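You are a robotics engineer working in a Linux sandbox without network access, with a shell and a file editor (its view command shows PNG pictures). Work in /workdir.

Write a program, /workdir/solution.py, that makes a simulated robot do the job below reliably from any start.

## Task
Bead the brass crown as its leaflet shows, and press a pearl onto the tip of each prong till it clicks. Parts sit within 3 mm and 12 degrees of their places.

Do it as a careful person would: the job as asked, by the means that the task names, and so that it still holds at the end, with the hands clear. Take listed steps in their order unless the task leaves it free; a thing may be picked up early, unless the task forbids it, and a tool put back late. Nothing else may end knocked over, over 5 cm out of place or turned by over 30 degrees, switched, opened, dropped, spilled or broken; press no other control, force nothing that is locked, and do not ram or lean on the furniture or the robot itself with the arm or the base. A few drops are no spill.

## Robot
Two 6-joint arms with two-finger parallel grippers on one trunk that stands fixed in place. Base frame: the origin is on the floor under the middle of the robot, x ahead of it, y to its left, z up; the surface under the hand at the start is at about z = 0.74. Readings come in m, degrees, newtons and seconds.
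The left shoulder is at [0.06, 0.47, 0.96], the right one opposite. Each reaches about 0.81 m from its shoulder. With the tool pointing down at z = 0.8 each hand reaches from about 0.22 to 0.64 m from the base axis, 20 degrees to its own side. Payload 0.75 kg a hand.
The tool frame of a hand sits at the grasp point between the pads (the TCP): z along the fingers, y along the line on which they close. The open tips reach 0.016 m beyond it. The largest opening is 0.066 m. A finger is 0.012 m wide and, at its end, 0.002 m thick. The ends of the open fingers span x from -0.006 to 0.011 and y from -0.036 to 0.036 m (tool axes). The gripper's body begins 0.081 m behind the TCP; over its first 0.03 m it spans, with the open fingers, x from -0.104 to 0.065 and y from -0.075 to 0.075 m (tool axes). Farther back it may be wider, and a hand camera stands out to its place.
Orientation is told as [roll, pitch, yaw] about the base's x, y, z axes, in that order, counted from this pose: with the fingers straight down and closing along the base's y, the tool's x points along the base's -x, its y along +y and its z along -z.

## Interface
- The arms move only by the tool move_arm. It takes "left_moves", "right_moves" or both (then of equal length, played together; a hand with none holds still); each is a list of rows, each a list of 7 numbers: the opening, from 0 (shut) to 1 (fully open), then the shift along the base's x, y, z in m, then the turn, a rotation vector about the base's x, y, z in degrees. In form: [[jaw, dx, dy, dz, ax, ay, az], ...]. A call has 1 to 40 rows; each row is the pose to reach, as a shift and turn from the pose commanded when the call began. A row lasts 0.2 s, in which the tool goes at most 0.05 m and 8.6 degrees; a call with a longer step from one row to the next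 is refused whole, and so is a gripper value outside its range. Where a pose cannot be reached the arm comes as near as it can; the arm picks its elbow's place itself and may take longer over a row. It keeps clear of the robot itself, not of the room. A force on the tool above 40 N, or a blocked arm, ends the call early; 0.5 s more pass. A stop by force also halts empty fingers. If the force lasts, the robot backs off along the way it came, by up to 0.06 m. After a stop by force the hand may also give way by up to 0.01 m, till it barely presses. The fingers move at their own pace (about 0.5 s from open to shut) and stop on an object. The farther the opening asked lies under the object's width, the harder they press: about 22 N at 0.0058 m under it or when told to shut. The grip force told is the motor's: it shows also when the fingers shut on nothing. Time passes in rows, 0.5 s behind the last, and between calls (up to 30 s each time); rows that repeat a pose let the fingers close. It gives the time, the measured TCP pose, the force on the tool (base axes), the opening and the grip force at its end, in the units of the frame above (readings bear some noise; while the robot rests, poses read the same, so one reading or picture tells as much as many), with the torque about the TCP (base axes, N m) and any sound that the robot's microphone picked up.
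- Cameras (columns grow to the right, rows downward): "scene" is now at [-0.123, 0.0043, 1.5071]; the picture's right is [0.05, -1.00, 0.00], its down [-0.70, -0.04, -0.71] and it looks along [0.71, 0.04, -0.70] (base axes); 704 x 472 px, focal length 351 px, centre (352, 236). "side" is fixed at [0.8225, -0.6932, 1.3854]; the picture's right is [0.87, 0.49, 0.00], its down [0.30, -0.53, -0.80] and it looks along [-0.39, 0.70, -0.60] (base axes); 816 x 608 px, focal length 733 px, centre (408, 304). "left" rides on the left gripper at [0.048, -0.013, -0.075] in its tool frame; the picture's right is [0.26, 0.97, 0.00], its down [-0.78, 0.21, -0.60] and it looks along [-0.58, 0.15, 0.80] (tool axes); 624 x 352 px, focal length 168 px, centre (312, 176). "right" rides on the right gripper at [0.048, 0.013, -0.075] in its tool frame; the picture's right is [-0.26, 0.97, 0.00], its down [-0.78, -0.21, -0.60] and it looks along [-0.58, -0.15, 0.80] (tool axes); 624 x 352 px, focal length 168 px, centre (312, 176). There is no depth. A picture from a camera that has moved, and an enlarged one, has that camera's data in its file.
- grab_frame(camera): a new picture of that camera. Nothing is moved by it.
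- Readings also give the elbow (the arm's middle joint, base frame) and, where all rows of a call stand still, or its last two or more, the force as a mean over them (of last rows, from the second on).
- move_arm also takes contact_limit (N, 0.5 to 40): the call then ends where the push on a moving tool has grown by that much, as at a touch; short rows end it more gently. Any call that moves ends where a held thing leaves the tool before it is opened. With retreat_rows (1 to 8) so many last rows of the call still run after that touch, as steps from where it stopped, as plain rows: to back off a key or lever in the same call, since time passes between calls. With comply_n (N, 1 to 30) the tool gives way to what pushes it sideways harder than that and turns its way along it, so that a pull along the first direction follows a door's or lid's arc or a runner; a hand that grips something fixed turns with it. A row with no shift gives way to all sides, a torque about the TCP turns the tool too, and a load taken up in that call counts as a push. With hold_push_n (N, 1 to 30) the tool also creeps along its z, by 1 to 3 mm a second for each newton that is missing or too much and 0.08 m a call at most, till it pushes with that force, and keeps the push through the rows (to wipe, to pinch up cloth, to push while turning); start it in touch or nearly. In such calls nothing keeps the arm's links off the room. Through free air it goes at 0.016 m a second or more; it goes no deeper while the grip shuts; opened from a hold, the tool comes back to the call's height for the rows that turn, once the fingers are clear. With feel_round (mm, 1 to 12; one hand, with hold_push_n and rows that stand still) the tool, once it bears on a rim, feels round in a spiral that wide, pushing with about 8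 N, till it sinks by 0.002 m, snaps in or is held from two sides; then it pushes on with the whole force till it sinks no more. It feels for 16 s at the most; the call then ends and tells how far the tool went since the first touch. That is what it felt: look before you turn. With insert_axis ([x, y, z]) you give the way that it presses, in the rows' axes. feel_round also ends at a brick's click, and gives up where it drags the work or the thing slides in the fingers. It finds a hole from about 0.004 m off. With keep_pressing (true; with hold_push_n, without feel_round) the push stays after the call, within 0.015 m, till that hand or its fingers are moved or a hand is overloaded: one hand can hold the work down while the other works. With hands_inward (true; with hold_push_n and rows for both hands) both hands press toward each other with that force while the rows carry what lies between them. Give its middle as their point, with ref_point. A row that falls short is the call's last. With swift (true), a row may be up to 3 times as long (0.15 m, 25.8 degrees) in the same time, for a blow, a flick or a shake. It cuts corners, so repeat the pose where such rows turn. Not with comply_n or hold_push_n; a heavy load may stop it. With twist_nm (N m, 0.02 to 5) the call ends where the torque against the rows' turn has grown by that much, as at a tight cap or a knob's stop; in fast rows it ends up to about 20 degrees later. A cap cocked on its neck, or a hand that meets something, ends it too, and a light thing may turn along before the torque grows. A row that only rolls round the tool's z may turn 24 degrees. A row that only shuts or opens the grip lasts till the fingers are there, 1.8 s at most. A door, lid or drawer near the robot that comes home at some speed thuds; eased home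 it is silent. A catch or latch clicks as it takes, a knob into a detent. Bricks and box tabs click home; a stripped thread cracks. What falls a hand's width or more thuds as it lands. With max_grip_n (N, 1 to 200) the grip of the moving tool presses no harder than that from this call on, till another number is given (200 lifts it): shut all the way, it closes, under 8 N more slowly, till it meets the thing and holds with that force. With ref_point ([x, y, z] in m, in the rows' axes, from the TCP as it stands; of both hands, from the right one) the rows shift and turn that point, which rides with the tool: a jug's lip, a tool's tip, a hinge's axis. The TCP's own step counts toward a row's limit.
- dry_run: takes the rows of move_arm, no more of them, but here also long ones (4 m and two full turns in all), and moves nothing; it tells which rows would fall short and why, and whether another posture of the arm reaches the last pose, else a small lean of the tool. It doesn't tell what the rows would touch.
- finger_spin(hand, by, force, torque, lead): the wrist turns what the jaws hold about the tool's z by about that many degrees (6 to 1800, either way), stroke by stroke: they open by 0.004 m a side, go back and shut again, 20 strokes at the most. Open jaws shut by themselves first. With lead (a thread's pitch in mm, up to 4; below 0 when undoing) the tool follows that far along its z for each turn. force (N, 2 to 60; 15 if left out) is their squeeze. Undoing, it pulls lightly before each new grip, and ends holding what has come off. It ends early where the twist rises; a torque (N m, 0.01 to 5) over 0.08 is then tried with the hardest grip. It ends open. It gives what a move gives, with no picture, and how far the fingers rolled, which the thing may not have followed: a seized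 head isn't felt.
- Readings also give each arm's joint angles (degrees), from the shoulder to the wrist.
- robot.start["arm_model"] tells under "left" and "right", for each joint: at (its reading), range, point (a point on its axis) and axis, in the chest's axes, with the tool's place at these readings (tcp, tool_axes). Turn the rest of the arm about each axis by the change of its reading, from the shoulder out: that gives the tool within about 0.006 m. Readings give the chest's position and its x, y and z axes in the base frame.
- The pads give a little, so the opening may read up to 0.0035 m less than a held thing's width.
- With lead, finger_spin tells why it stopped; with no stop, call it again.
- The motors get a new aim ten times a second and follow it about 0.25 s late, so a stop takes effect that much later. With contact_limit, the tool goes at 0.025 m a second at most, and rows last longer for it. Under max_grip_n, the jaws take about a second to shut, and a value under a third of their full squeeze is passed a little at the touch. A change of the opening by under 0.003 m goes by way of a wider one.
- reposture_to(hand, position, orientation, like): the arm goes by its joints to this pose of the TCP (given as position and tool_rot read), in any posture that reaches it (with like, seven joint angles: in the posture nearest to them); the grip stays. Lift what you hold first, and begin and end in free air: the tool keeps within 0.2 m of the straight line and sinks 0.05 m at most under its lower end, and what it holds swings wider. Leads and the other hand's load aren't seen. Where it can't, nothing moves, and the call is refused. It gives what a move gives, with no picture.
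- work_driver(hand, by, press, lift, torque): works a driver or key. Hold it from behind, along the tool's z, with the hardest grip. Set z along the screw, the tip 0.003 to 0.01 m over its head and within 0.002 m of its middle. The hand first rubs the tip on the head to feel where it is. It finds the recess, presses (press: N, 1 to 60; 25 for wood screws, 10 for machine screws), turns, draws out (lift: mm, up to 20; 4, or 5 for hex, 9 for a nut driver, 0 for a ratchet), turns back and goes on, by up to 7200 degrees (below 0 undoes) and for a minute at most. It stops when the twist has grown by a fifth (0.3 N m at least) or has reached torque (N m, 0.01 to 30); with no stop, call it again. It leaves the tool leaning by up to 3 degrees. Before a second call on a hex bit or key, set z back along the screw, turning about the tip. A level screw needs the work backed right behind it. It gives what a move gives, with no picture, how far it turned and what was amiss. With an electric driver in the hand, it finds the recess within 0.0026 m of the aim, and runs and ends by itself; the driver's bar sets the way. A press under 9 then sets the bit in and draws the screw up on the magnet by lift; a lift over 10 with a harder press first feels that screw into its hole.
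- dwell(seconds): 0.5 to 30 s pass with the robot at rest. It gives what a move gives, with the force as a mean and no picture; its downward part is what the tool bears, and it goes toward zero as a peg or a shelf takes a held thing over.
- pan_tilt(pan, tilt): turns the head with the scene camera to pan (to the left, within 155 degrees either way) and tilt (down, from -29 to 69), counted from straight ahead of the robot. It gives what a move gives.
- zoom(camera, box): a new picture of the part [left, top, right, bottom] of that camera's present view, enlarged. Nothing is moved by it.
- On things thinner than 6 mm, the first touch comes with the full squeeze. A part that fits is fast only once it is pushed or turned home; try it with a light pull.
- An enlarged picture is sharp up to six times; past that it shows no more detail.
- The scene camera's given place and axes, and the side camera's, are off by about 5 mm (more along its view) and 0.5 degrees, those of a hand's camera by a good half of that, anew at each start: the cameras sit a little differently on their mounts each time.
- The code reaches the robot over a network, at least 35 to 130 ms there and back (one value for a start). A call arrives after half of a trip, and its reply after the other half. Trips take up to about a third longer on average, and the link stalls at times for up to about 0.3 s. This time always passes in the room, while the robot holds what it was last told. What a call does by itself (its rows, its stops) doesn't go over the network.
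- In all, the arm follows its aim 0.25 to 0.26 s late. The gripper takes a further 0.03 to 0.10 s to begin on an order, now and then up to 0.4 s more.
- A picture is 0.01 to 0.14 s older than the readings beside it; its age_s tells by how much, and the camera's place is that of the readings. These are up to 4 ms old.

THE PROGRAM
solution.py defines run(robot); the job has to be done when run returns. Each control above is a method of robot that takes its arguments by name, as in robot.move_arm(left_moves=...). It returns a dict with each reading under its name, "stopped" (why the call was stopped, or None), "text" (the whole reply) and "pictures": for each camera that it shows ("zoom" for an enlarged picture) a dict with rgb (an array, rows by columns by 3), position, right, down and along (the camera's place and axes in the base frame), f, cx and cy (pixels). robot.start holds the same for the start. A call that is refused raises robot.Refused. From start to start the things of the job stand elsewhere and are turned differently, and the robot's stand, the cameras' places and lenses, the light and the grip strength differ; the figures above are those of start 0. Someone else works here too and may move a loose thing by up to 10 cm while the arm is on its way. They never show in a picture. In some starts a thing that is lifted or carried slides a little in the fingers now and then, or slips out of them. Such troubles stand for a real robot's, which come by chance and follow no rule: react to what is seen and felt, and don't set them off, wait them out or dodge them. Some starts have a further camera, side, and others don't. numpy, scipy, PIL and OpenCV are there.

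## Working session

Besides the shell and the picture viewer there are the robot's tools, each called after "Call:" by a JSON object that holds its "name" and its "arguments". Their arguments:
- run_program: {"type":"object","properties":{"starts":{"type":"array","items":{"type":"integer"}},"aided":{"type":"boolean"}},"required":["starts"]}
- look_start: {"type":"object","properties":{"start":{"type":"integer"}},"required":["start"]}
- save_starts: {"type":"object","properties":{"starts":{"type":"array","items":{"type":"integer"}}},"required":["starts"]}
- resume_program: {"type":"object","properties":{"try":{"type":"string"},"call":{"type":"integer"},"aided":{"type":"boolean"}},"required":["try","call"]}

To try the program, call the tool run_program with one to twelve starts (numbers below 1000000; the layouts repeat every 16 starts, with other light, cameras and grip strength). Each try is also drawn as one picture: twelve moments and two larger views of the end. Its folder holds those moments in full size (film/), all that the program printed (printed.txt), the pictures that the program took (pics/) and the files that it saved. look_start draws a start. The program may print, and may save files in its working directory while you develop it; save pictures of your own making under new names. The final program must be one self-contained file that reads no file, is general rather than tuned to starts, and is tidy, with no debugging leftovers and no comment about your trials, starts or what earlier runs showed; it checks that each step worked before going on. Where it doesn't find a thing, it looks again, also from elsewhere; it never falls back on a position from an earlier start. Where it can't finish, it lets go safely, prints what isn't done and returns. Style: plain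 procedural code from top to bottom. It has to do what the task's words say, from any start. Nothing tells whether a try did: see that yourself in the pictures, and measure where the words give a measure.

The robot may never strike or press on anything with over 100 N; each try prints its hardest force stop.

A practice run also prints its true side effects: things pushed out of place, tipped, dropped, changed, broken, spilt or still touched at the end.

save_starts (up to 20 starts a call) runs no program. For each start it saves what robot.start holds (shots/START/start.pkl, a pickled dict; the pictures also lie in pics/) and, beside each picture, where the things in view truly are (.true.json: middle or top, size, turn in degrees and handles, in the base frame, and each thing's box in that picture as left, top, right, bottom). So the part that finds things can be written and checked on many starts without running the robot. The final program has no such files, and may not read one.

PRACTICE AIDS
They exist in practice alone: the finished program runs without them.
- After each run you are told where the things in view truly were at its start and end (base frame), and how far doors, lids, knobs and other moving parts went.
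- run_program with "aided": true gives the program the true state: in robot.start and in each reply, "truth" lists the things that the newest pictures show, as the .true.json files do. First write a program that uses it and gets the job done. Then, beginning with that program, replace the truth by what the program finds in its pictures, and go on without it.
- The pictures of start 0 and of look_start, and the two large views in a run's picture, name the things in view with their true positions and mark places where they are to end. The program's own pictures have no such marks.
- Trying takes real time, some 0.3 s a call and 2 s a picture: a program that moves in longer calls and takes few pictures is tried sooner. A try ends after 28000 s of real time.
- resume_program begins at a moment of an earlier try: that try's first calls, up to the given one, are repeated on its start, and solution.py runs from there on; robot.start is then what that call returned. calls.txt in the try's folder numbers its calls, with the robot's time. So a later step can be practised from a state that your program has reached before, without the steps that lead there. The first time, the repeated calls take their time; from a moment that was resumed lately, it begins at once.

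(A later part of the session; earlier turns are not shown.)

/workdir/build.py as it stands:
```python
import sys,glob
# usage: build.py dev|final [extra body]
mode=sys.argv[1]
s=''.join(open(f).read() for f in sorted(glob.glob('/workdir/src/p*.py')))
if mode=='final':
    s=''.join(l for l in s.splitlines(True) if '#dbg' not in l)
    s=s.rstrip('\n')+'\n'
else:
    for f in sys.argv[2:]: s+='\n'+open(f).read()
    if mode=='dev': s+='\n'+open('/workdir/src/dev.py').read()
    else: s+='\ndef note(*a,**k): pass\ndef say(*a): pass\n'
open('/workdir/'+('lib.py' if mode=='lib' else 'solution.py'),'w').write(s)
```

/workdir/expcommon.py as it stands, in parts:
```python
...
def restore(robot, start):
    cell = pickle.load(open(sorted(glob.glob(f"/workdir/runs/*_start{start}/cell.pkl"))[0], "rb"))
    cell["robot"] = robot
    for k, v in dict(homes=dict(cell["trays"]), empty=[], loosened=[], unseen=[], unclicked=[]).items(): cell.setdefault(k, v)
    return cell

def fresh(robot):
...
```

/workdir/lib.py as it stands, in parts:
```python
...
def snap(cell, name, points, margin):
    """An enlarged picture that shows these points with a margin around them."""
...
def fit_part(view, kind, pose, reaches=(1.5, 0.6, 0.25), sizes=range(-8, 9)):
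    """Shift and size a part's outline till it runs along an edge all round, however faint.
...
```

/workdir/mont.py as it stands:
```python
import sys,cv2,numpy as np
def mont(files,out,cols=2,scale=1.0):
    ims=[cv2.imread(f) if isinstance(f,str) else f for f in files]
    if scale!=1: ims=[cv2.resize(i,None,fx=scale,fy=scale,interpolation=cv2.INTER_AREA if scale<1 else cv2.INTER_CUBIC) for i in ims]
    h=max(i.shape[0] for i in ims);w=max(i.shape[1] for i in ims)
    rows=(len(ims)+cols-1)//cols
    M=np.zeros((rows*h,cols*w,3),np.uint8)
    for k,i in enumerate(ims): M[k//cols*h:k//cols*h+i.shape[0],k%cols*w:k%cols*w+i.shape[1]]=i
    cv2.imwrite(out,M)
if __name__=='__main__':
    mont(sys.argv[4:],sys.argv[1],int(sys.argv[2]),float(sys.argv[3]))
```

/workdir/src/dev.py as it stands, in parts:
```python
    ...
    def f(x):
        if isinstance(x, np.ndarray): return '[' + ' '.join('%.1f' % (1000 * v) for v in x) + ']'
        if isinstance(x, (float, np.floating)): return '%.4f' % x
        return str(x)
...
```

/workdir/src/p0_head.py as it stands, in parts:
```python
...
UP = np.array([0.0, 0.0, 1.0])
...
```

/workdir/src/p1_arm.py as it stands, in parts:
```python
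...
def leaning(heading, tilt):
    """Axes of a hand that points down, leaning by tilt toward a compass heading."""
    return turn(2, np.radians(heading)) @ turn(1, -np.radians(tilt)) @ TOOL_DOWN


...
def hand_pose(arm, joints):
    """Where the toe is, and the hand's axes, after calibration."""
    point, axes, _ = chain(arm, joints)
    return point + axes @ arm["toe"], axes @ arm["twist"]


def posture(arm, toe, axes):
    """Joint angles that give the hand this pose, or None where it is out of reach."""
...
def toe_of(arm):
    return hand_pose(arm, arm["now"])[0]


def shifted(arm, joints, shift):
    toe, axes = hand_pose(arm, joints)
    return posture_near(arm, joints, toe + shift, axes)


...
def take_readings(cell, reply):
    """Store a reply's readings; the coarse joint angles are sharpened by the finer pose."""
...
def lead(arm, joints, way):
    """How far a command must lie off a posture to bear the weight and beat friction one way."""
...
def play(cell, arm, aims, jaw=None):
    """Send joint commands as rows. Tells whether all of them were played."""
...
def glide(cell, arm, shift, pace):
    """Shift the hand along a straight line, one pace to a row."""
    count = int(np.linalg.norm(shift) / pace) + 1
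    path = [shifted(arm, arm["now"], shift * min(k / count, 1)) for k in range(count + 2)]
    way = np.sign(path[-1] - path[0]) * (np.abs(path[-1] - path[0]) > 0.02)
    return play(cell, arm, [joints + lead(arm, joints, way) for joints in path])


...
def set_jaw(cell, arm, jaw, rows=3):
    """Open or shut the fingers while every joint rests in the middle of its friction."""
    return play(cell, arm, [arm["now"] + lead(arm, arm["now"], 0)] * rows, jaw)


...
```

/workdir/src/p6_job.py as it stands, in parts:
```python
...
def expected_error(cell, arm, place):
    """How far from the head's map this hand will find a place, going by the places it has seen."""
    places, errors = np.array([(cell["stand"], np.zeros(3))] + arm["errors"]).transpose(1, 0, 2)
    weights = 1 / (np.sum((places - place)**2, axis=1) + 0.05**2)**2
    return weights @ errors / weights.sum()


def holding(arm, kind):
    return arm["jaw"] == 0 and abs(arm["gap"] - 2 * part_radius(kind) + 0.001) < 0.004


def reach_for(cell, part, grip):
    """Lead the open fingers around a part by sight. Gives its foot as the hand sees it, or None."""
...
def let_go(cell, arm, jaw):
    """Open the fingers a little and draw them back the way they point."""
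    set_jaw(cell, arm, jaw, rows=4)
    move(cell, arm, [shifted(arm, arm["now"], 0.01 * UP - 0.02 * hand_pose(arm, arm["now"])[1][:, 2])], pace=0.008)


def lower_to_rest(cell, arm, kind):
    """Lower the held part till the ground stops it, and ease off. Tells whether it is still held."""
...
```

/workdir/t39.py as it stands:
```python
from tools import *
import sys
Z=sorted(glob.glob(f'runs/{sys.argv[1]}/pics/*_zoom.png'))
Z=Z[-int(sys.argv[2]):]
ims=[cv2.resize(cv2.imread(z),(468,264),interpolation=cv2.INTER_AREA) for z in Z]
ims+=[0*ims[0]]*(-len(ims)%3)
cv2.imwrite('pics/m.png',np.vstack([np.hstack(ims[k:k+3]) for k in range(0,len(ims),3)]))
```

View /workdir/pics/m42.png

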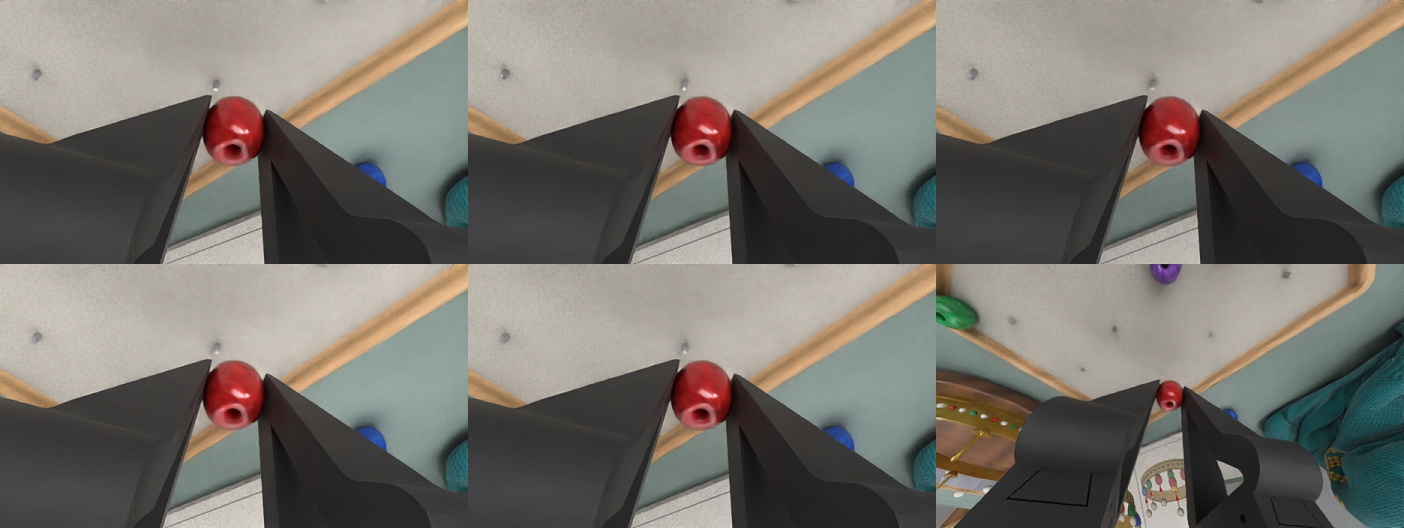

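View /workdir/pics/m53.png

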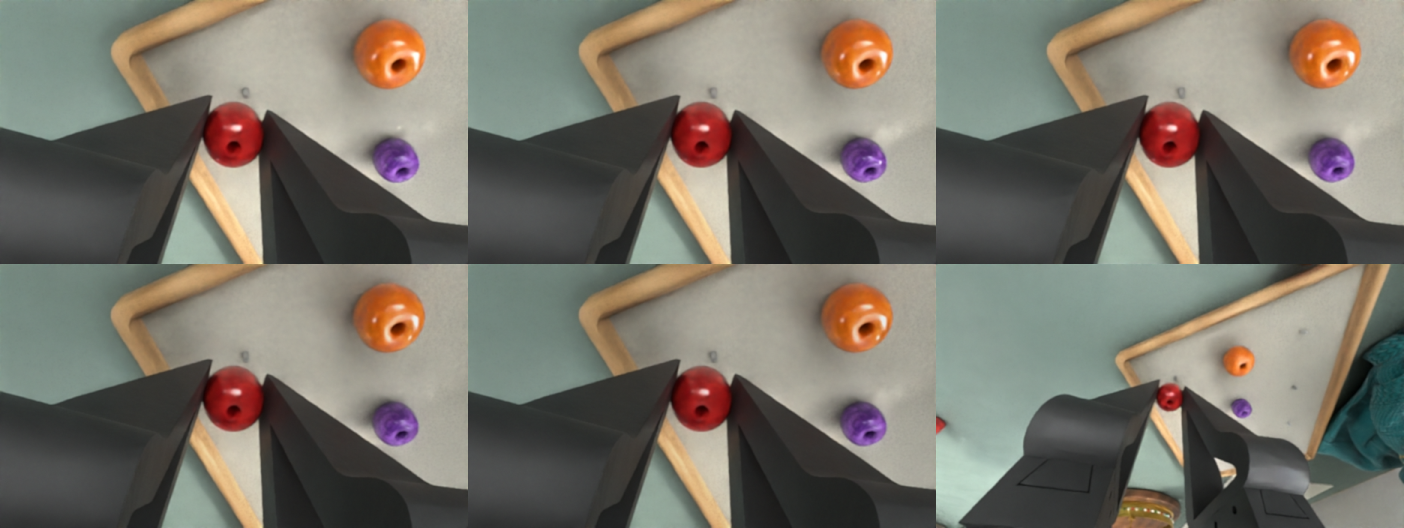

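```bash
cd /workdir && ls runs/047_start42 runs/047_start42/film | head -40; ls runs/047_start42/pics | tail -5
```

```text
runs/047_start42:
calls.txt
cell.pkl
film
film.png
log.pkl
pics
printed.txt
say.txt
solution.py

runs/047_start42/film:
00_0s.png
01_14s.png
02_43s.png
03_60s.png
04_72s.png
05_124s.png
06_166s.png
07_228s.png
08_269s.png
09_332s.png
10_373s.png
11_436s.png
091_zoom.png
094_zoom.json
094_zoom.png
095_zoom.json
095_zoom.png
```

```bash
cd /workdir && for r in 046_start0 047_start16 047_start32 047_start53; do echo == $r; grep -v " see \|before grip\|fingers\|survey\|lowered" runs/$r/say.txt | cut -c1-110 | head -32; done
```

```text
== 046_start0
  13 -55 10 200 gap 18.0 1.3/1 3.3/3 5.3/5 t1 [79 68  5] y53
  21 -55 10 200 gap 18.1 1.6/2 2.8/3 4.6/5 t3 [79 69  6] y53
  41 -85 14 200 gap 17.5 0.3/0 1.1/0 2.1/0 3.7/1 6.2/1 9.6/1 12.0/2 13.0/3 13.5/4 t19 [85 70  9] y64
  46 -85 14 200 gap 0.2 4.7/5 t123 [91 32  6] y0
== 047_start16
  18 ready
  18 pin [-3.3 -3.9 -0.0] dir -130 bearing -30
  28 mode 0 heading -40 tilt 8 gap 0.0180 32.9000 t2 [76 66  6] y45
  31   2 h 4.0 F -7.3 slip [3.8 0.9 2.5] 0.26 t1 [75 68  6] y32
  33   5 h 6.1 F -5.9 slip [6.2 0.1 4.4] 0.54 t1 [74 69  6] y32
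  54 mode 90 heading 31 tilt 12 gap 0.0177 33.1000 t0 [79 68  6] y38
  57   2 h 0.9 F -8.0 slip [-0.3 0.0 -0.2] 0.53 t1 [76 68  7] y31
  59   5 h 1.8 F -7.4 slip [0.2 0.1 0.2] 0.50 t2 [76 68  7] y31
  61   10 h 3.3 F -6.6 slip [1.3 0.1 0.9] 0.54 t1 [75 68  8] y31
  63   20 h 5.8 F -5.4 slip [3.2 0.0 2.3] 0.55 t2 [75 66  8] y31
  65   40 h 10.1 F -3.5 slip [1.9 -3.5 2.1] 0.05 t1 [57 57  6] y39
== 047_start32
  18 ready
  18 pin [-0.6 -4.0 -0.0] dir -98 bearing -30
  27 mode 0 heading -8 tilt 8 gap 0.0178 23.9000 t0 [78 65  6] y63
  30   2 h 3.5 F -7.8 slip [3.6 0.0 2.6] 0.49 t0 [74 65  6] y63
  32   5 h 6.4 F -6.6 slip [5.8 -0.1 4.2] 0.39 t1 [74 65  6] y63
  37 stopped: stopped in row 2 (left hand): the held thing left the tool; the commanded pose is now the measur
left_position: [0.5824, 0.1659, 0.7624]
left_tool_rot: [-0.8, -7.1, -5.3]
left_force: [13.7, -8.5, 0.4]
left_torque: [0.21, 0.31, 0.04]
left_finger_gap: 0.0
left_grip_force: 18.7
left_joint angles: [31.0, 62.4, 0.0, 44.1, -2.5, 66.7, 26.5]
left_elbow: [0.3136, 0.3188, 1.048]
right_positio
  54 mode 90 heading -92 tilt 4 gap 0.0180 23.8000 t2 [63 76  7] y75
  57   2 h 2.5 F -8.3 slip [-2.0 0.1 -1.5] 0.51 t3 [61 74  9] y84
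  59   5 h 3.6 F -7.7 slip [-3.2 0.4 -2.4] 0.36 t1 [62 72 10] y97
  61   10 h 5.2 F -7.0 slip [-3.5 0.4 -2.6] 0.32 t1 [62 71 11] y95
  63   20 h 7.4 F -5.7 slip [-3.5 0.5 -2.6] 0.31 t2 [63 71 13] y95
  65   40 h 10.6 F -4.1 slip [-3.4 0.5 -2.6] 0.31 t2 [64 70 16] y96
  67   60 h 13.2 F -2.4 slip [-1.3 -1.8 -0.6] 0.16 t1 [67 58  5] y105
== 047_start53
  18 ready
  18 pin [0.5 3.5 -0.0] dir 81 bearing -24
  26 mode 0 heading -8 tilt 4 gap 0.0176 28.2000 t1 [ 27 156   6] y60
  29   2 h 1.5 F -8.3 slip [-1.0 -0.2 -0.7] 0.49 t1 [ 26 155   7] y65
  31   5 h 2.9 F -7.9 slip [-0.8 -0.1 -0.6] 0.41 t1 [ 27 155   8] y66
  33   10 h 4.7 F -7.2 slip [-1.6 0.1 -1.2] 0.31 t1 [ 31 155   8] y71
  35   20 h 7.0 F -5.3 slip [-3.3 -2.9 -1.8] 0.18 t2 [ 44 153   6] y81
  52 mode 90 heading -86 tilt 4 gap 0.0175 27.6000 t2 [ 44 153   6] y92
  55   2 h 1.9 F -9.1 slip [0.1 0.1 0.1] 0.46 t2 [ 43 155   8] y93
  57   5 h 3.4 F -8.3 slip [0.2 0.0 0.1] 0.45 t1 [ 44 155   9] y93
  59   10 h 5.3 F -7.3 slip [0.2 -0.0 0.2] 0.46 t1 [ 44 154  11] y93
  61   20 h 8.0 F -6.1 slip [0.3 0.1 0.2] 0.45 t3 [ 45 153  13] y93
  63   40 h 10.7 F -4.3 slip [0.5 -0.1 0.4] 0.40 t7 [ 47 153  16] y93
  65   60 h 12.5 F -2.8 slip [0.5 -0.3 0.4] 0.37 t9 [ 47 152  17] y92
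  67   80 h 13.3 F -2.1 slip [0.4 -0.4 0.4] 0.35 t10 [ 48 152  17] y92
  69   100 h 13.9 F -1.6 slip [0.4 -0.4 0.3] 0.35 t10 [ 48 152  18] y91
  71   120 h 14.4 F -1.2 slip [0.4 -0.4 0.4] 0.35 t10 [ 48 152  18] y91
  73   140 h 14.5 F -0.9 slip [0.4 -0.4 0.4] 0.35 t10 [ 48 151  19] y91
  75   160 h 14.7 F -0.8 slip [0.4 -0.4 0.4] 0.34 t10 [ 48 151  19] y91
  77   180 h 14.8 F -0.7 slip [0.5 -0.4 0.4] 0.34 t10 [ 48 151  19] y91
  79   200 h 15.1 F -0.8 slip [0.8 -0.6 0.7] 0.34 t7 [ 48 150  18] y91
  81   220 h 15.2 F -0.7 slip [0.8 -0.6 0.7] 0.32 t7 [ 48 150  18] y91
  83   240 h 15.2 F -0.6 slip [1.0 -0.6 0.8] 0.31 t7 [ 48 150  18] y91
  85   260 h 14.8 F -0.8 slip [1.1 -0.6 0.9] 0.31 t8 [ 48 151  17] y91
  87   280 h 15.3 F -0.4 slip [1.2 -0.6 1.0] 0.34 t8 [ 48 151  18] y91
  89   300 h 15.4 F -0.3 slip [1.1 -0.6 0.9] 0.33 t8 [ 48 151  18] y91
  91   320 h 15.4 F -0.2 slip [1.1 -0.6 0.9] 0.33 t8 [ 48 151  18] y91
  93   340 h 15.5 F -0.2 slip [1.1 -0.6 0.9] 0.33 t8 [ 49 151  18] y92
  95   360 h 15.5 F -0.1 slip [1.1 -0.6 0.9] 0.33 t8 [ 49 151  18] y92
```

```bash
cd /workdir && cat > expS.py <<'E'

def run(robot):
    cell = fresh(robot) if START is None else restore(robot, START)
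    part = min((p for p in cell["parts"] if p["kind"] == "red"), key=lambda p: -p["foot"][2])
    arm = cell["arms"]["left"]
    def truth(): return min([t for t in robot.truth if t["name"].startswith("red")], key=lambda t: np.linalg.norm(np.array(t["centre"]) - part["foot"]))
    def red():
        t = truth(); return "t%d %s y%d" % (t["tilt"], " ".join(map(str, (1000 * np.array(t["centre"]) - [500, 100, 750]).round().astype(int))), t["yaw"])
    for heading, tilt0, GX, GZ, N, waits in CONFIGS:
        for tilt in range(tilt0, 50, 2):
            offset = 0.0097 * UP + leaning(heading, tilt) @ np.array([GX, 0, GZ]) / 1000
            if all(posture(arm, part["foot"] + offset + [0.012, -0.006, z], leaning(heading, tilt)) is not None for z in (0, 0.035)): break
        grip = dict(arm=arm, heading=heading, tilt=tilt, foot=part["foot"], jaw=0.5, offset=offset, joints=posture(arm, part["foot"] + offset, leaning(heading, tilt)))
        foot = reach_for(cell, part, grip)
        if foot is None: print("lost"); return
        before = red()
        set_jaw(cell, arm, arm["jaw"], rows=1)
        take_readings(cell, robot.move_arm(left_moves=[[0] * 7] * 10, max_grip_n=N)); arm["jaw"] = 0
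        toe, axes = hand_pose(arm, arm["now"]); held = first = axes.T @ (foot - toe) * [1, 0, 1]
        def track():
            T, A = hand_pose(arm, arm["now"])
            view = snap(cell, "left", T + A @ held + 0.01 * UP, 0.04)
            (_, f), share = fit_part(view, "red", (np.eye(3), T + A @ held), (3, 1, 0.3), sizes=(0,))
            return A.T @ (f - T)
        held = track()
        print("h%d t%d gx%.1f gz%.1f N%d: at" % (heading, tilt, GX, GZ, N), (-1000 * (first + axes.T @ UP * 0.0097))[::2].round(1), "gap %.1f/%.0f" % (1000 * arm["gap"], cell["reply"]["left_grip_force"]), "shift %.1f" % (1000 * (held - first)[0]), before, "->", red())
        first = held
        goal = shifted(arm, arm["now"], 0.009 * UP)
        glide(cell, arm, 0.006 * UP, 0.003)
        play(cell, arm, [goal + lead(arm, goal, 0)])
        t = 0; out = []
        for wait in waits:
            take_readings(cell, robot.dwell(seconds=wait)); t += wait
            F = cell["reply"]["left_mean force"][2]
            held = track()
            out.append("%ds h%.1f s%.1f g%.1f F%.1f %s" % (t, 1000 * (toe_of(arm)[2] - toe[2]), 1000 * (held - first)[0], 1000 * arm["gap"], F, red()))
            if np.linalg.norm(held - first) > 0.003 or not holding(arm, "red"): break
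        print("    " + " | ".join(out))
        lower_to_rest(cell, arm, "red")
        foot = toe_of(arm) + hand_pose(arm, arm["now"])[1] @ track()
        let_go(cell, arm, 0.45)
        part = dict(part, foot=np.r_[(foot - expected_error(cell, arm, foot))[:2], part["foot"][2]])
E
cat > st.py <<'E'
START=16
W=(2,6,12)
CONFIGS=[(-27,4,5,7,200,W),(-27,4,5,7,10,W),(-27,4,3,7,200,W),(-27,34,6,7,200,W),(-27,4,7.5,7,10,W),(-27,4,5,4,200,W)]
E
python3 build.py dev expcommon.py st.py expS.py; ls runs | grep "_start16\|_start32\|_start0$"
```

```text
002_start0
003_start0
004_start0
005_start0
006_start0
007_start0
008_start0
011_start0
012_start0
013_start0
014_start0
015_start0
017_start0
020_start0
022_start0
024_start0
026_start0
027_start0
028_start0
029_start0
030_start0
031_start0
032_start0
033_start0
034_start16
034_start32
035_start0
036_start0
038_start0
039_start0
040_start0
041_start0
042_start0
043_start16
043_start32
045_start0
046_start0
047_start16
047_start32
```

Call:
{"name": "resume_program", "arguments": {"try": "034_start16", "call": 18, "aided": true}}

```text
start 16: the program ran to its end; ended at 57 s after 10 calls; force stops 0; side effects: crown red is still touched; picture: runs/048_start16/film.png
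truly, at the start (base frame, m): blue crown bead middle [0.414, 0.231, 0.747], turned -51.0 degrees; green crown bead middle [0.465, 0.237, 0.747], turned 153.0 degrees; red crown bead middle [0.388, 0.153, 0.749], turned 123.0 degrees; green crown bead middle [0.602, 0.353, 0.747], turned 108.0 degrees; red crown bead middle [0.435, -0.115, 0.749], turned -16.0 degrees; yellow crown bead middle [0.458, 0.307, 0.745], turned -120.0 degrees; red crown bead middle [0.577, 0.165, 0.755], turned 46.0 degrees; green crown bead middle [0.661, 0.337, 0.747], turned 171.0 degrees; blue crown bead middle [0.457, 0.076, 0.747], turned 129.0 degrees; pearl middle [0.61, -0.303, 0.753], turned -147.0 degrees; pearl middle [0.528, -0.3, 0.753], turned 169.0 degrees; pearl middle [0.426, -0.294, 0.747], turned 79.0 degrees; pearl middle [0.654, -0.236, 0.753], turned -150.0 degrees; pearl middle [0.438, -0.249, 0.747], turned -5.0 degrees; pearl middle [0.427, -0.159, 0.747], turned 171.0 degrees; pearl middle [0.416, -0.381, 0.747], turned 136.0 degrees
truly, at the end (base frame, m): blue crown bead middle [0.414, 0.231, 0.747], turned -51.0 degrees; green crown bead middle [0.465, 0.237, 0.747], turned 153.0 degrees; red crown bead middle [0.388, 0.153, 0.749], turned 123.0 degrees; green crown bead middle [0.602, 0.353, 0.747], turned 108.0 degrees; red crown bead middle [0.435, -0.115, 0.749], turned -16.0 degrees; yellow crown bead middle [0.458, 0.307, 0.745], turned -120.0 degrees; red crown bead middle [0.575, 0.167, 0.756], turned 45.0 degrees; green crown bead middle [0.661, 0.337, 0.747], turned 171.0 degrees; blue crown bead middle [0.457, 0.076, 0.747], turned 129.0 degrees; pearl middle [0.61, -0.303, 0.753], turned -147.0 degrees; pearl middle [0.528, -0.3, 0.753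], turned 169.0 degrees; pearl middle [0.426, -0.294, 0.747], turned 79.0 degrees; pearl middle [0.654, -0.236, 0.753], turned -150.0 degrees; pearl middle [0.438, -0.249, 0.747], turned -5.0 degrees; pearl middle [0.427, -0.159, 0.747], turned 171.0 degrees; pearl middle [0.416, -0.381, 0.747], turned 136.0 degrees
Traceback (most recent call last):
  File "solution.py", line 1662, in run
    try: _run(_W(robot))
         ~~~~^^^^^^^^^^^
  File "solution.py", line 1616, in run
    print("h%d t%d gx%.1f gz%.1f N%d: at" % (heading, tilt, GX, GZ, N), (-1000 * (first + axes.T @ UP * 0.0097))[::2].round(1), "gap %.1f/%.0f" % (1000 * arm["gap"], cell["reply"]["left_grip_force"]), "shift %.1f" % (1000 * (held - first)[0]), before, "->", red())
                                                                                                                                                                      ~~~~~~~~~~~~~^^^^^^^^^^^^^^^^^^^
KeyError: 'left_grip_force'

wall 37 cpu 2
```

```bash
cd /workdir && python3 - <<'E'
s=open('expS.py').read()
s=s.replace('arm["jaw"] = 0\n','arm["jaw"] = 0; G = cell["reply"]["left_grip_force"]\n').replace('(1000 * arm["gap"], cell["reply"]["left_grip_force"])','(1000 * arm["gap"], G)')
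open('expS.py','w').write(s)
E
python3 build.py dev expcommon.py st.py expS.py
```

```text
(no output)
```

Call:
{"name": "resume_program", "arguments": {"try": "034_start16", "call": 18, "aided": true}}

```text
start 16: the program ran to its end; ended at 308 s after 147 calls; force stops 0; side effects: none; picture: runs/049_start16/film.png
truly, at the start (base frame, m): blue crown bead middle [0.414, 0.231, 0.747], turned -51.0 degrees; green crown bead middle [0.465, 0.237, 0.747], turned 153.0 degrees; red crown bead middle [0.388, 0.153, 0.749], turned 123.0 degrees; green crown bead middle [0.602, 0.353, 0.747], turned 108.0 degrees; red crown bead middle [0.435, -0.115, 0.749], turned -16.0 degrees; yellow crown bead middle [0.458, 0.307, 0.745], turned -120.0 degrees; red crown bead middle [0.577, 0.165, 0.755], turned 46.0 degrees; green crown bead middle [0.661, 0.337, 0.747], turned 171.0 degrees; blue crown bead middle [0.457, 0.076, 0.747], turned 129.0 degrees; pearl middle [0.61, -0.303, 0.753], turned -147.0 degrees; pearl middle [0.528, -0.3, 0.753], turned 169.0 degrees; pearl middle [0.426, -0.294, 0.747], turned 79.0 degrees; pearl middle [0.654, -0.236, 0.753], turned -150.0 degrees; pearl middle [0.438, -0.249, 0.747], turned -5.0 degrees; pearl middle [0.427, -0.159, 0.747], turned 171.0 degrees; pearl middle [0.416, -0.381, 0.747], turned 136.0 degrees
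truly, at the end (base frame, m): blue crown bead middle [0.414, 0.231, 0.747], turned -51.0 degrees; green crown bead middle [0.465, 0.237, 0.747], turned 153.0 degrees; red crown bead middle [0.388, 0.153, 0.749], turned 123.0 degrees; green crown bead middle [0.602, 0.353, 0.747], turned 108.0 degrees; red crown bead middle [0.435, -0.115, 0.749], turned -16.0 degrees; yellow crown bead middle [0.458, 0.307, 0.745], turned -120.0 degrees; red crown bead middle [0.564, 0.187, 0.756], turned 54.0 degrees; green crown bead middle [0.661, 0.337, 0.747], turned 171.0 degrees; blue crown bead middle [0.457, 0.076, 0.747], turned 129.0 degrees; pearl middle [0.61, -0.303, 0.753], turned -147.0 degrees; pearl middle [0.528, -0.3, 0.753], turned 169.0 degrees; pearl middle [0.426, -0.294, 0.747], turned 79.0 degrees; pearl middle [0.654, -0.236, 0.753], turned -150.0 degrees; pearl middle [0.438, -0.249, 0.747], turned -5.0 degrees; pearl middle [0.427, -0.159, 0.747], turned 171.0 degrees; pearl middle [0.416, -0.381, 0.747], turned 136.0 degrees
h-27 t8 gx5.0 gz7.0 N200: at [5.6 7.5] gap 17.5/33 shift 1.0 t1 77 65 5 y46 -> t0 76 67 6 y45
    2s h3.8 s2.5 g17.6 F-2.5 t1 74 69 6 y43
h-27 t10 gx5.0 gz7.0 N10: at [4.7 6.9] gap 18.1/10 shift -1.8 t1 80 67 5 y44 -> t0 83 66 6 y45
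    2s h4.6 s0.8 g18.1 F-2.1 t1 84 65 6 y45 | 8s h6.0 s2.0 g18.0 F-1.4 t0 84 66 5 y45 | 20s h7.4 s2.9 g18.1 F-0.9 t2 84 65 6 y45
h-27 t12 gx3.0 gz7.0 N200: at [3.7 6.9] gap 17.3/33 shift 0.5 t1 75 71 6 y55 -> t3 75 72 6 y47
    2s h1.2 s1.4 g17.3 F-5.5 t3 72 74 6 y43 | 8s h2.9 s2.5 g17.3 F-4.7 t2 72 74 6 y44
h-27 t34 gx6.0 gz7.0 N200: at [3.7 6.2] gap 17.6/33 shift 0.4 t2 75 71 6 y40 -> t2 75 73 6 y45
    2s h2.0 s2.1 g17.4 F-6.1 t1 72 75 6 y44 | 8s h2.9 s2.2 g17.3 F-5.9 t0 71 75 6 y45 | 20s h4.6 s2.2 g17.3 F-4.6 t0 72 75 8 y45
h-27 t6 gx7.5 gz7.0 N10: at [8.1 7.5] gap 18.4/10 shift 0.6 t3 76 73 6 y43 -> t2 76 75 6 y40
    2s h1.9 s1.7 g18.3 F-4.3 t0 73 76 6 y44 | 8s h3.2 s1.3 g18.4 F-3.7 t0 74 76 6 y44 | 20s h4.9 s0.1 g18.3 F-2.9 t0 68 79 6 y45
h-27 t10 gx5.0 gz4.0 N200: at [7.2 5.8] gap 17.2/33 shift 0.1 t3 65 86 6 y44 -> t1 65 86 6 y45
    2s h1.2 s0.4 g17.2 F-4.1 t1 62 88 6 y45 | 8s h2.1 s0.8 g17.2 F-3.4 t1 62 89 7 y45 | 20s h3.9 s1.3 g17.2 F-4.0 t1 62 89 8 y45
wall 729 cpu 11
```

```bash
cd /workdir && sed -i 's/> 0.003 or not holding/> 0.0045 or not holding/' expS.py && cat > st.py <<'E'
START=None
W=(2,6,12,20,20,30,30)
CONFIGS=[(-27,34,6,7,200,W),(-27,44,6,7,200,W),(-27,10,5,4,200,W),(-27,22,5,5.5,200,W)]
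E
python3 build.py dev expcommon.py st.py expS.py
```

```text
(no output)
```

Call:
{"name": "run_program", "arguments": {"starts": [16,32], "aided": true}}

```text
start 16: the program ran to its end; ended at 387 s after 125 calls; force stops 0; side effects: none; picture: runs/050_start16/film.png
truly, at the start (base frame, m): blue crown bead middle [0.414, 0.231, 0.747], turned -51.0 degrees; green crown bead middle [0.465, 0.237, 0.747], turned 153.0 degrees; red crown bead middle [0.388, 0.153, 0.749], turned 123.0 degrees; green crown bead middle [0.602, 0.353, 0.747], turned 108.0 degrees; red crown bead middle [0.435, -0.115, 0.749], turned -16.0 degrees; yellow crown bead middle [0.458, 0.307, 0.745], turned -120.0 degrees; red crown bead middle [0.577, 0.165, 0.755], turned 46.0 degrees; green crown bead middle [0.661, 0.337, 0.747], turned 171.0 degrees; blue crown bead middle [0.457, 0.076, 0.747], turned 129.0 degrees; pearl middle [0.61, -0.303, 0.753], turned -147.0 degrees; pearl middle [0.528, -0.3, 0.753], turned 169.0 degrees; pearl middle [0.426, -0.294, 0.747], turned 79.0 degrees; pearl middle [0.654, -0.236, 0.753], turned -150.0 degrees; pearl middle [0.438, -0.249, 0.747], turned -5.0 degrees; pearl middle [0.427, -0.159, 0.747], turned 171.0 degrees; pearl middle [0.416, -0.381, 0.747], turned 136.0 degrees
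truly, at the end (base frame, m): blue crown bead middle [0.411, 0.231, 0.747], turned -60.0 degrees; green crown bead middle [0.422, 0.219, 0.747], turned 151.0 degrees; red crown bead middle [0.388, 0.153, 0.749], turned 123.0 degrees; green crown bead middle [0.602, 0.353, 0.747], turned 108.0 degrees; red crown bead middle [0.435, -0.115, 0.749], turned -16.0 degrees; yellow crown bead middle [0.458, 0.307, 0.745], turned -120.0 degrees; red crown bead middle [0.548, 0.193, 0.756], turned 84.0 degrees; green crown bead middle [0.661, 0.337, 0.747], turned 171.0 degrees; blue crown bead middle [0.457, 0.076, 0.747], turned 129.0 degrees; pearl middle [0.61, -0.303, 0.753], turned -147.0 degrees; pearl middle [0.528, -0.3, 0.753], turned 169.0 degrees; pearl middle [0.426, -0.294, 0.747], turned 79.0 degrees; pearl middle [0.654, -0.236, 0.753], turned -150.0 degrees; pearl middle [0.438, -0.249, 0.747], turned -5.0 degrees; pearl middle [0.427, -0.159, 0.747], turned 171.0 degrees; pearl middle [0.416, -0.381, 0.747], turned 136.0 degrees
h-27 t34 gx6.0 gz7.0 N200: at [5.2 7.1] gap 17.7/33 shift 0.7 t1 77 65 6 y46 -> t1 75 66 5 y46
    2s h2.0 s2.9 g17.5 F-2.1 t1 70 69 6 y47 | 8s h5.4 s5.5 g0.0 F-4.2 t1 59 75 6 y60
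h-27 t44 gx6.0 gz7.0 N200: at [5.2 5.8] gap 17.8/32 shift 0.8 t3 58 75 6 y61 -> t0 58 76 6 y48
    2s h2.0 s2.6 g17.5 F-7.0 t0 50 79 6 y48 | 8s h6.2 s1.6 g0.0 F-4.3 t3 41 85 6 y73
h-27 t10 gx5.0 gz4.0 N200: at [6.7 4. ] gap 17.2/33 shift -0.1 t0 44 87 5 y78 -> t0 45 88 6 y78
    2s h1.3 s0.1 g17.4 F-5.6 t6 43 89 6 y81 | 8s h2.8 s0.1 g17.4 F-5.0 t6 43 90 7 y81 | 20s h4.4 s0.1 g17.4 F-4.3 t6 43 90 9 y81 | 40s h6.1 s0.2 g17.3 F-3.0 t6 43 90 11 y81 | 60s h6.9 s0.2 g17.3 F-2.1 t6 44 89 12 y81 | 90s h7.6 s0.2 g17.3 F-1.7 t6 44 89 12 y81 | 120s h7.9 s0.3 g17.3 F-1.3 t6 44 89 12 y81
h-27 t22 gx5.0 gz5.5 N200: at [5.3 6.5] gap 17.5/33 shift -0.8 t3 46 93 6 y81 -> t2 47 91 6 y81
    2s h0.9 s-0.1 g17.5 F-5.2 t1 44 93 7 y81 | 8s h1.7 s-0.1 g17.5 F-4.6 t1 44 93 8 y81 | 20s h3.6 s0.4 g17.5 F-4.7 t2 44 93 9 y81 | 40s h5.4 s1.6 g17.5 F-3.5 t3 44 93 10 y81 | 60s h6.4 s2.5 g17.5 F-2.6 t4 43 93 11 y81 | 90s h7.4 s3.7 g17.5 F-2.0 t4 42 94 11 y81
wall 903 cpu 24

start 32: the program ran to its end; ended at 328 s after 119 calls; force stops 0; side effects: none; picture: runs/050_start32/film.png
truly, at the start (base frame, m): blue crown bead middle [0.414, 0.231, 0.747], turned -51.0 degrees; green crown bead middle [0.465, 0.238, 0.747], turned 153.0 degrees; red crown bead middle [0.388, 0.153, 0.749], turned 123.0 degrees; green crown bead middle [0.602, 0.353, 0.747], turned 108.0 degrees; red crown bead middle [0.435, -0.115, 0.749], turned -16.0 degrees; yellow crown bead middle [0.457, 0.307, 0.745], turned -120.0 degrees; red crown bead middle [0.578, 0.165, 0.756], turned 47.0 degrees; green crown bead middle [0.661, 0.337, 0.747], turned 171.0 degrees; blue crown bead middle [0.457, 0.076, 0.747], turned 129.0 degrees; pearl middle [0.61, -0.302, 0.753], turned -147.0 degrees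; pearl middle [0.528, -0.299, 0.753], turned 169.0 degrees; pearl middle [0.426, -0.294, 0.747], turned 79.0 degrees; pearl middle [0.654, -0.236, 0.753], turned -150.0 degrees; pearl middle [0.438, -0.249, 0.747], turned -5.0 degrees; pearl middle [0.427, -0.159, 0.747], turned 171.0 degrees; pearl middle [0.416, -0.381, 0.747], turned 136.0 degrees
truly, at the end (base frame, m): blue crown bead middle [0.408, 0.229, 0.747], turned -62.0 degrees; green crown bead middle [0.385, 0.157, 0.747], turned 92.0 degrees; red crown bead middle [0.379, 0.141, 0.749], turned 119.0 degrees; green crown bead middle [0.602, 0.353, 0.747], turned 108.0 degrees; red crown bead middle [0.435, -0.115, 0.749], turned -16.0 degrees; yellow crown bead middle [0.444, 0.313, 0.745], turned -132.0 degrees; red crown bead middle [0.545, 0.179, 0.756], turned -163.0 degrees; green crown bead middle [0.661, 0.337, 0.747], turned 171.0 degrees; blue crown bead middle [0.457, 0.076, 0.747], turned 129.0 degrees; pearl middle [0.61, -0.302, 0.753], turned -147.0 degrees; pearl middle [0.528, -0.299, 0.753], turned 169.0 degrees; pearl middle [0.426, -0.294, 0.747], turned 79.0 degrees; pearl middle [0.654, -0.236, 0.753], turned -150.0 degrees; pearl middle [0.438, -0.249, 0.747], turned -5.0 degrees; pearl middle [0.427, -0.159, 0.747], turned 171.0 degrees; pearl middle [0.416, -0.381, 0.747], turned 136.0 degrees
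h-27 t34 gx6.0 gz7.0 N200: at [4.7 7.1] gap 18.1/24 shift 0.4 t0 78 65 6 y54 -> t0 77 65 6 y45
    2s h1.9 s3.0 g17.8 F-5.9 t1 71 69 6 y46 | 8s h4.5 s0.5 g0.0 F-4.7 t1 58 75 6 y62
h-27 t44 gx6.0 gz7.0 N200: at [4.4 7.2] gap 18.2/24 shift 0.4 t2 58 75 6 y62 -> t1 56 76 6 y82
    2s h2.5 s2.5 g18.1 F-6.8 t0 52 78 6 y83 | 8s h6.6 s0.1 g0.0 F-5.6 t2 40 85 6 y102
h-27 t10 gx5.0 gz4.0 N200: at [7.2 6.2] gap 17.8/24 shift 0.5 t1 40 85 6 y102 -> t2 40 85 6 y117
    2s h1.6 s1.3 g17.9 F-4.7 t4 36 87 6 y117 | 8s h2.7 s2.3 g17.3 F-3.9 t7 36 87 6 y117 | 20s h4.0 s3.0 g17.3 F-3.3 t11 35 87 7 y117 | 40s h5.2 s3.9 g17.3 F-2.3 t14 35 87 7 y116
h-27 t22 gx5.0 gz5.5 N200: at [6. 6.] gap 18.3/24 shift -1.2 t0 36 96 5 y136 -> t3 37 94 6 y171
    2s h1.9 s-0.1 g18.3 F-5.4 t4 35 95 8 y171 | 8s h3.2 s-0.1 g18.3 F-5.5 t4 34 94 9 y171 | 20s h5.0 s-0.1 g18.3 F-4.0 t4 35 94 11 y171 | 40s h6.9 s-0.1 g18.2 F-2.6 t3 35 93 13 y171 | 60s h8.0 s-0.1 g18.2 F-1.5 t3 35 93 14 y171 | 90s h9.0 s-0.1 g18.2 F-0.8 t3 35 93 15 y171 | 120s h9.4 s-0.1 g18.2 F-0.4 t3 35 93 15 y171
wall 702 cpu 24
```

```bash
cd /workdir && python3 - <<'E'
from tools import *
F=sorted(glob.glob('runs/050_start32/film/*.png'))
print([f.split('/')[-1] for f in F])
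im=cv2.imread(F[-1]); print(im.shape)
E
python3 t39.py 050_start32 21
```

```text
['00_0s.png', '01_14s.png', '02_39s.png', '03_58s.png', '04_77s.png', '05_88s.png', '06_113s.png', '07_131s.png', '08_173s.png', '09_216s.png', '10_257s.png', '11_328s.png']
(400, 640, 3)
```

View /workdir/pics/m.png

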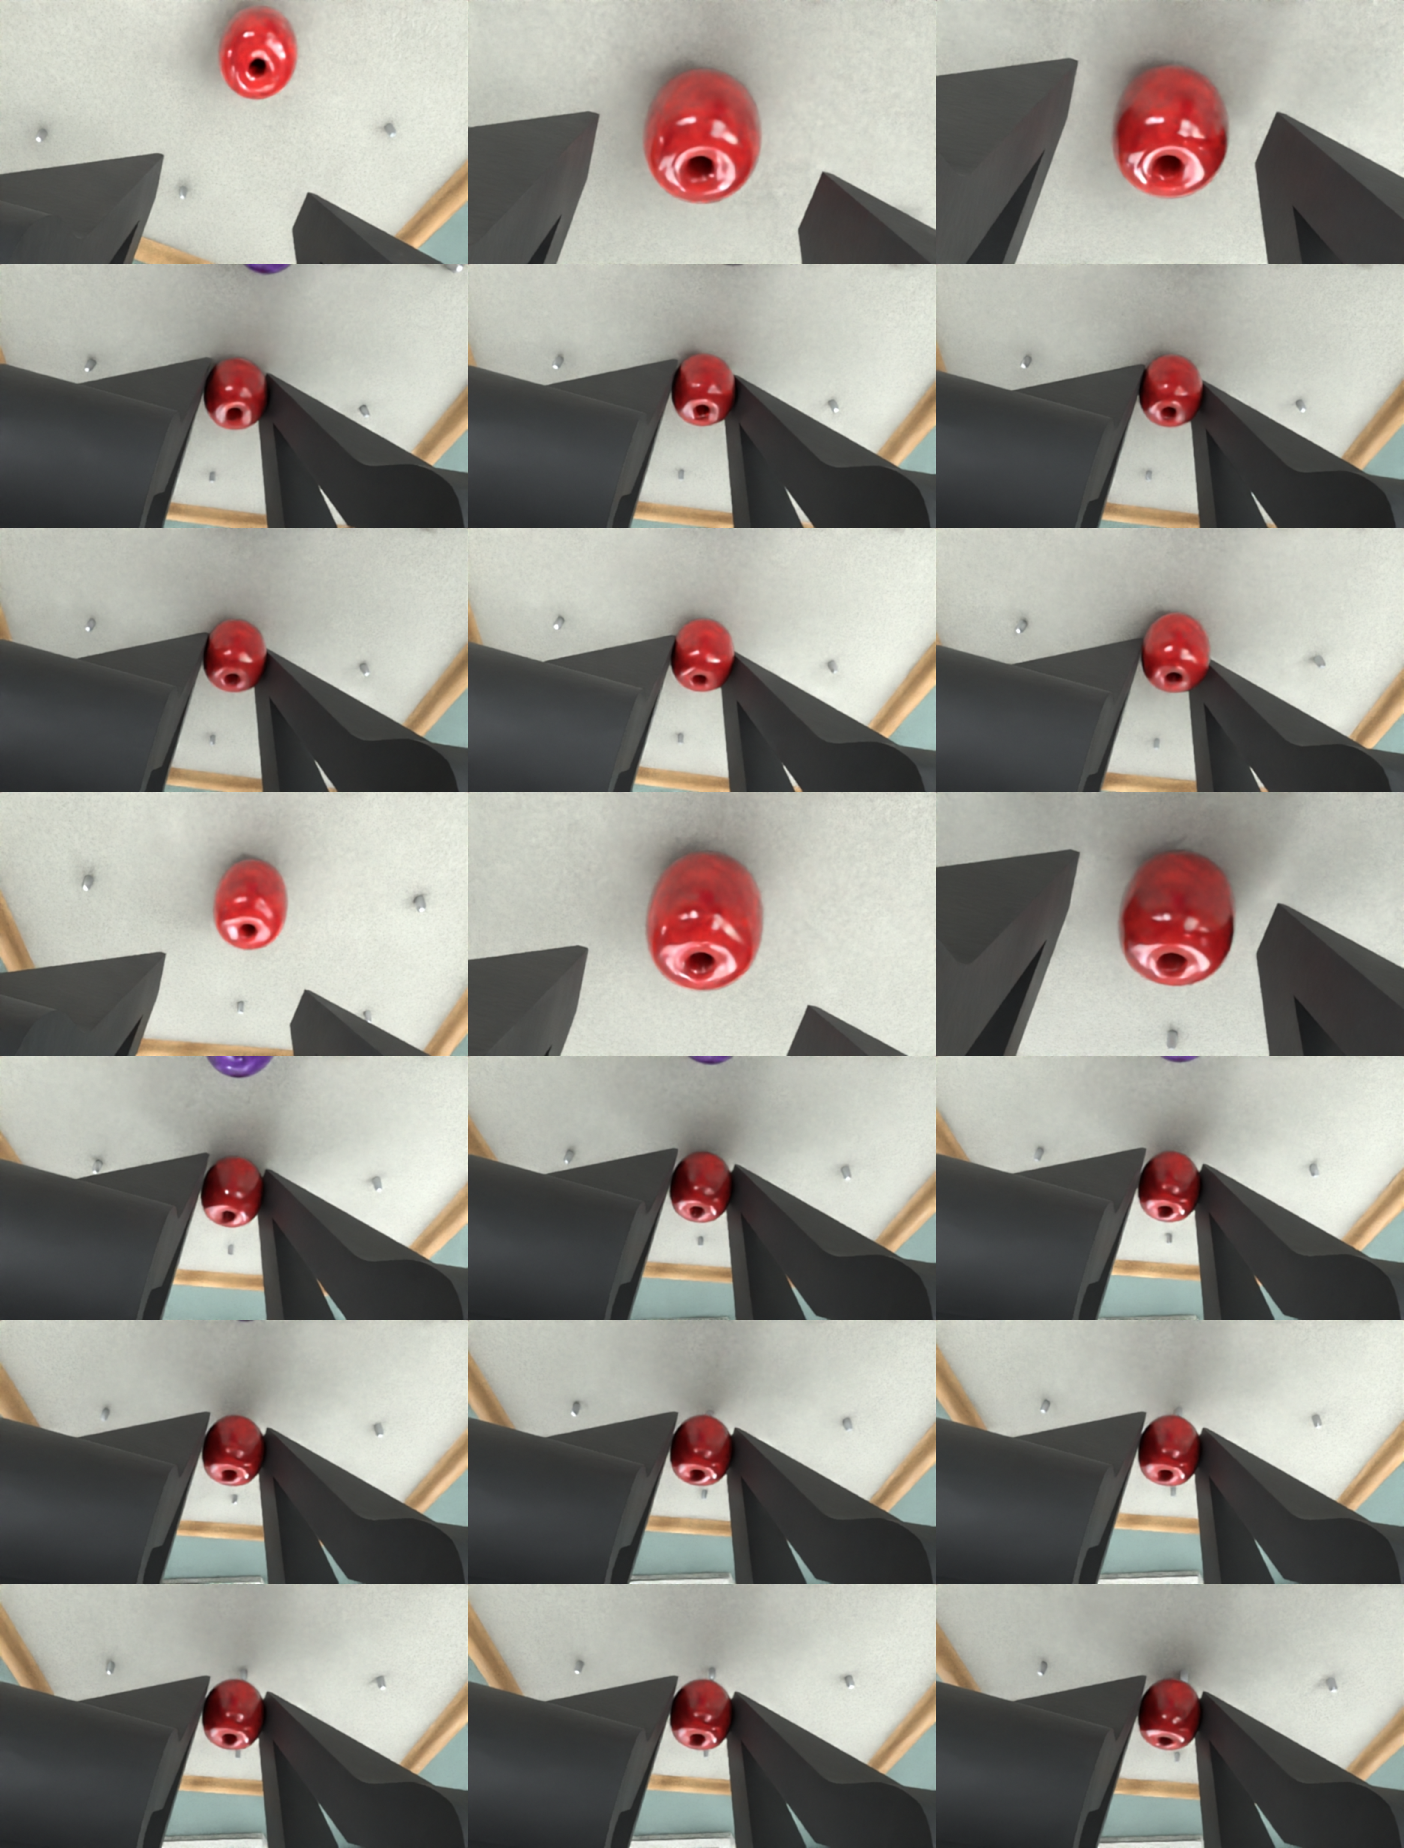

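```bash
cd /workdir && sed -i 's/> 0.0045 or not holding/> 0.0035 or not holding/' expS.py && cat > st.py <<'E'
START=None
W=(2,6,12,20)
CONFIGS=[(-27,4,6,3.5,200,W),(-63,4,6,3.5,200,W),(9,4,6,3.5,200,W),(-27,4,6,3.5,14,W),(-63,4,6,7,200,W),(-27,4,6,2.5,200,W)]
E
python3 build.py dev expcommon.py st.py expS.py
```

```text
(no output)
```

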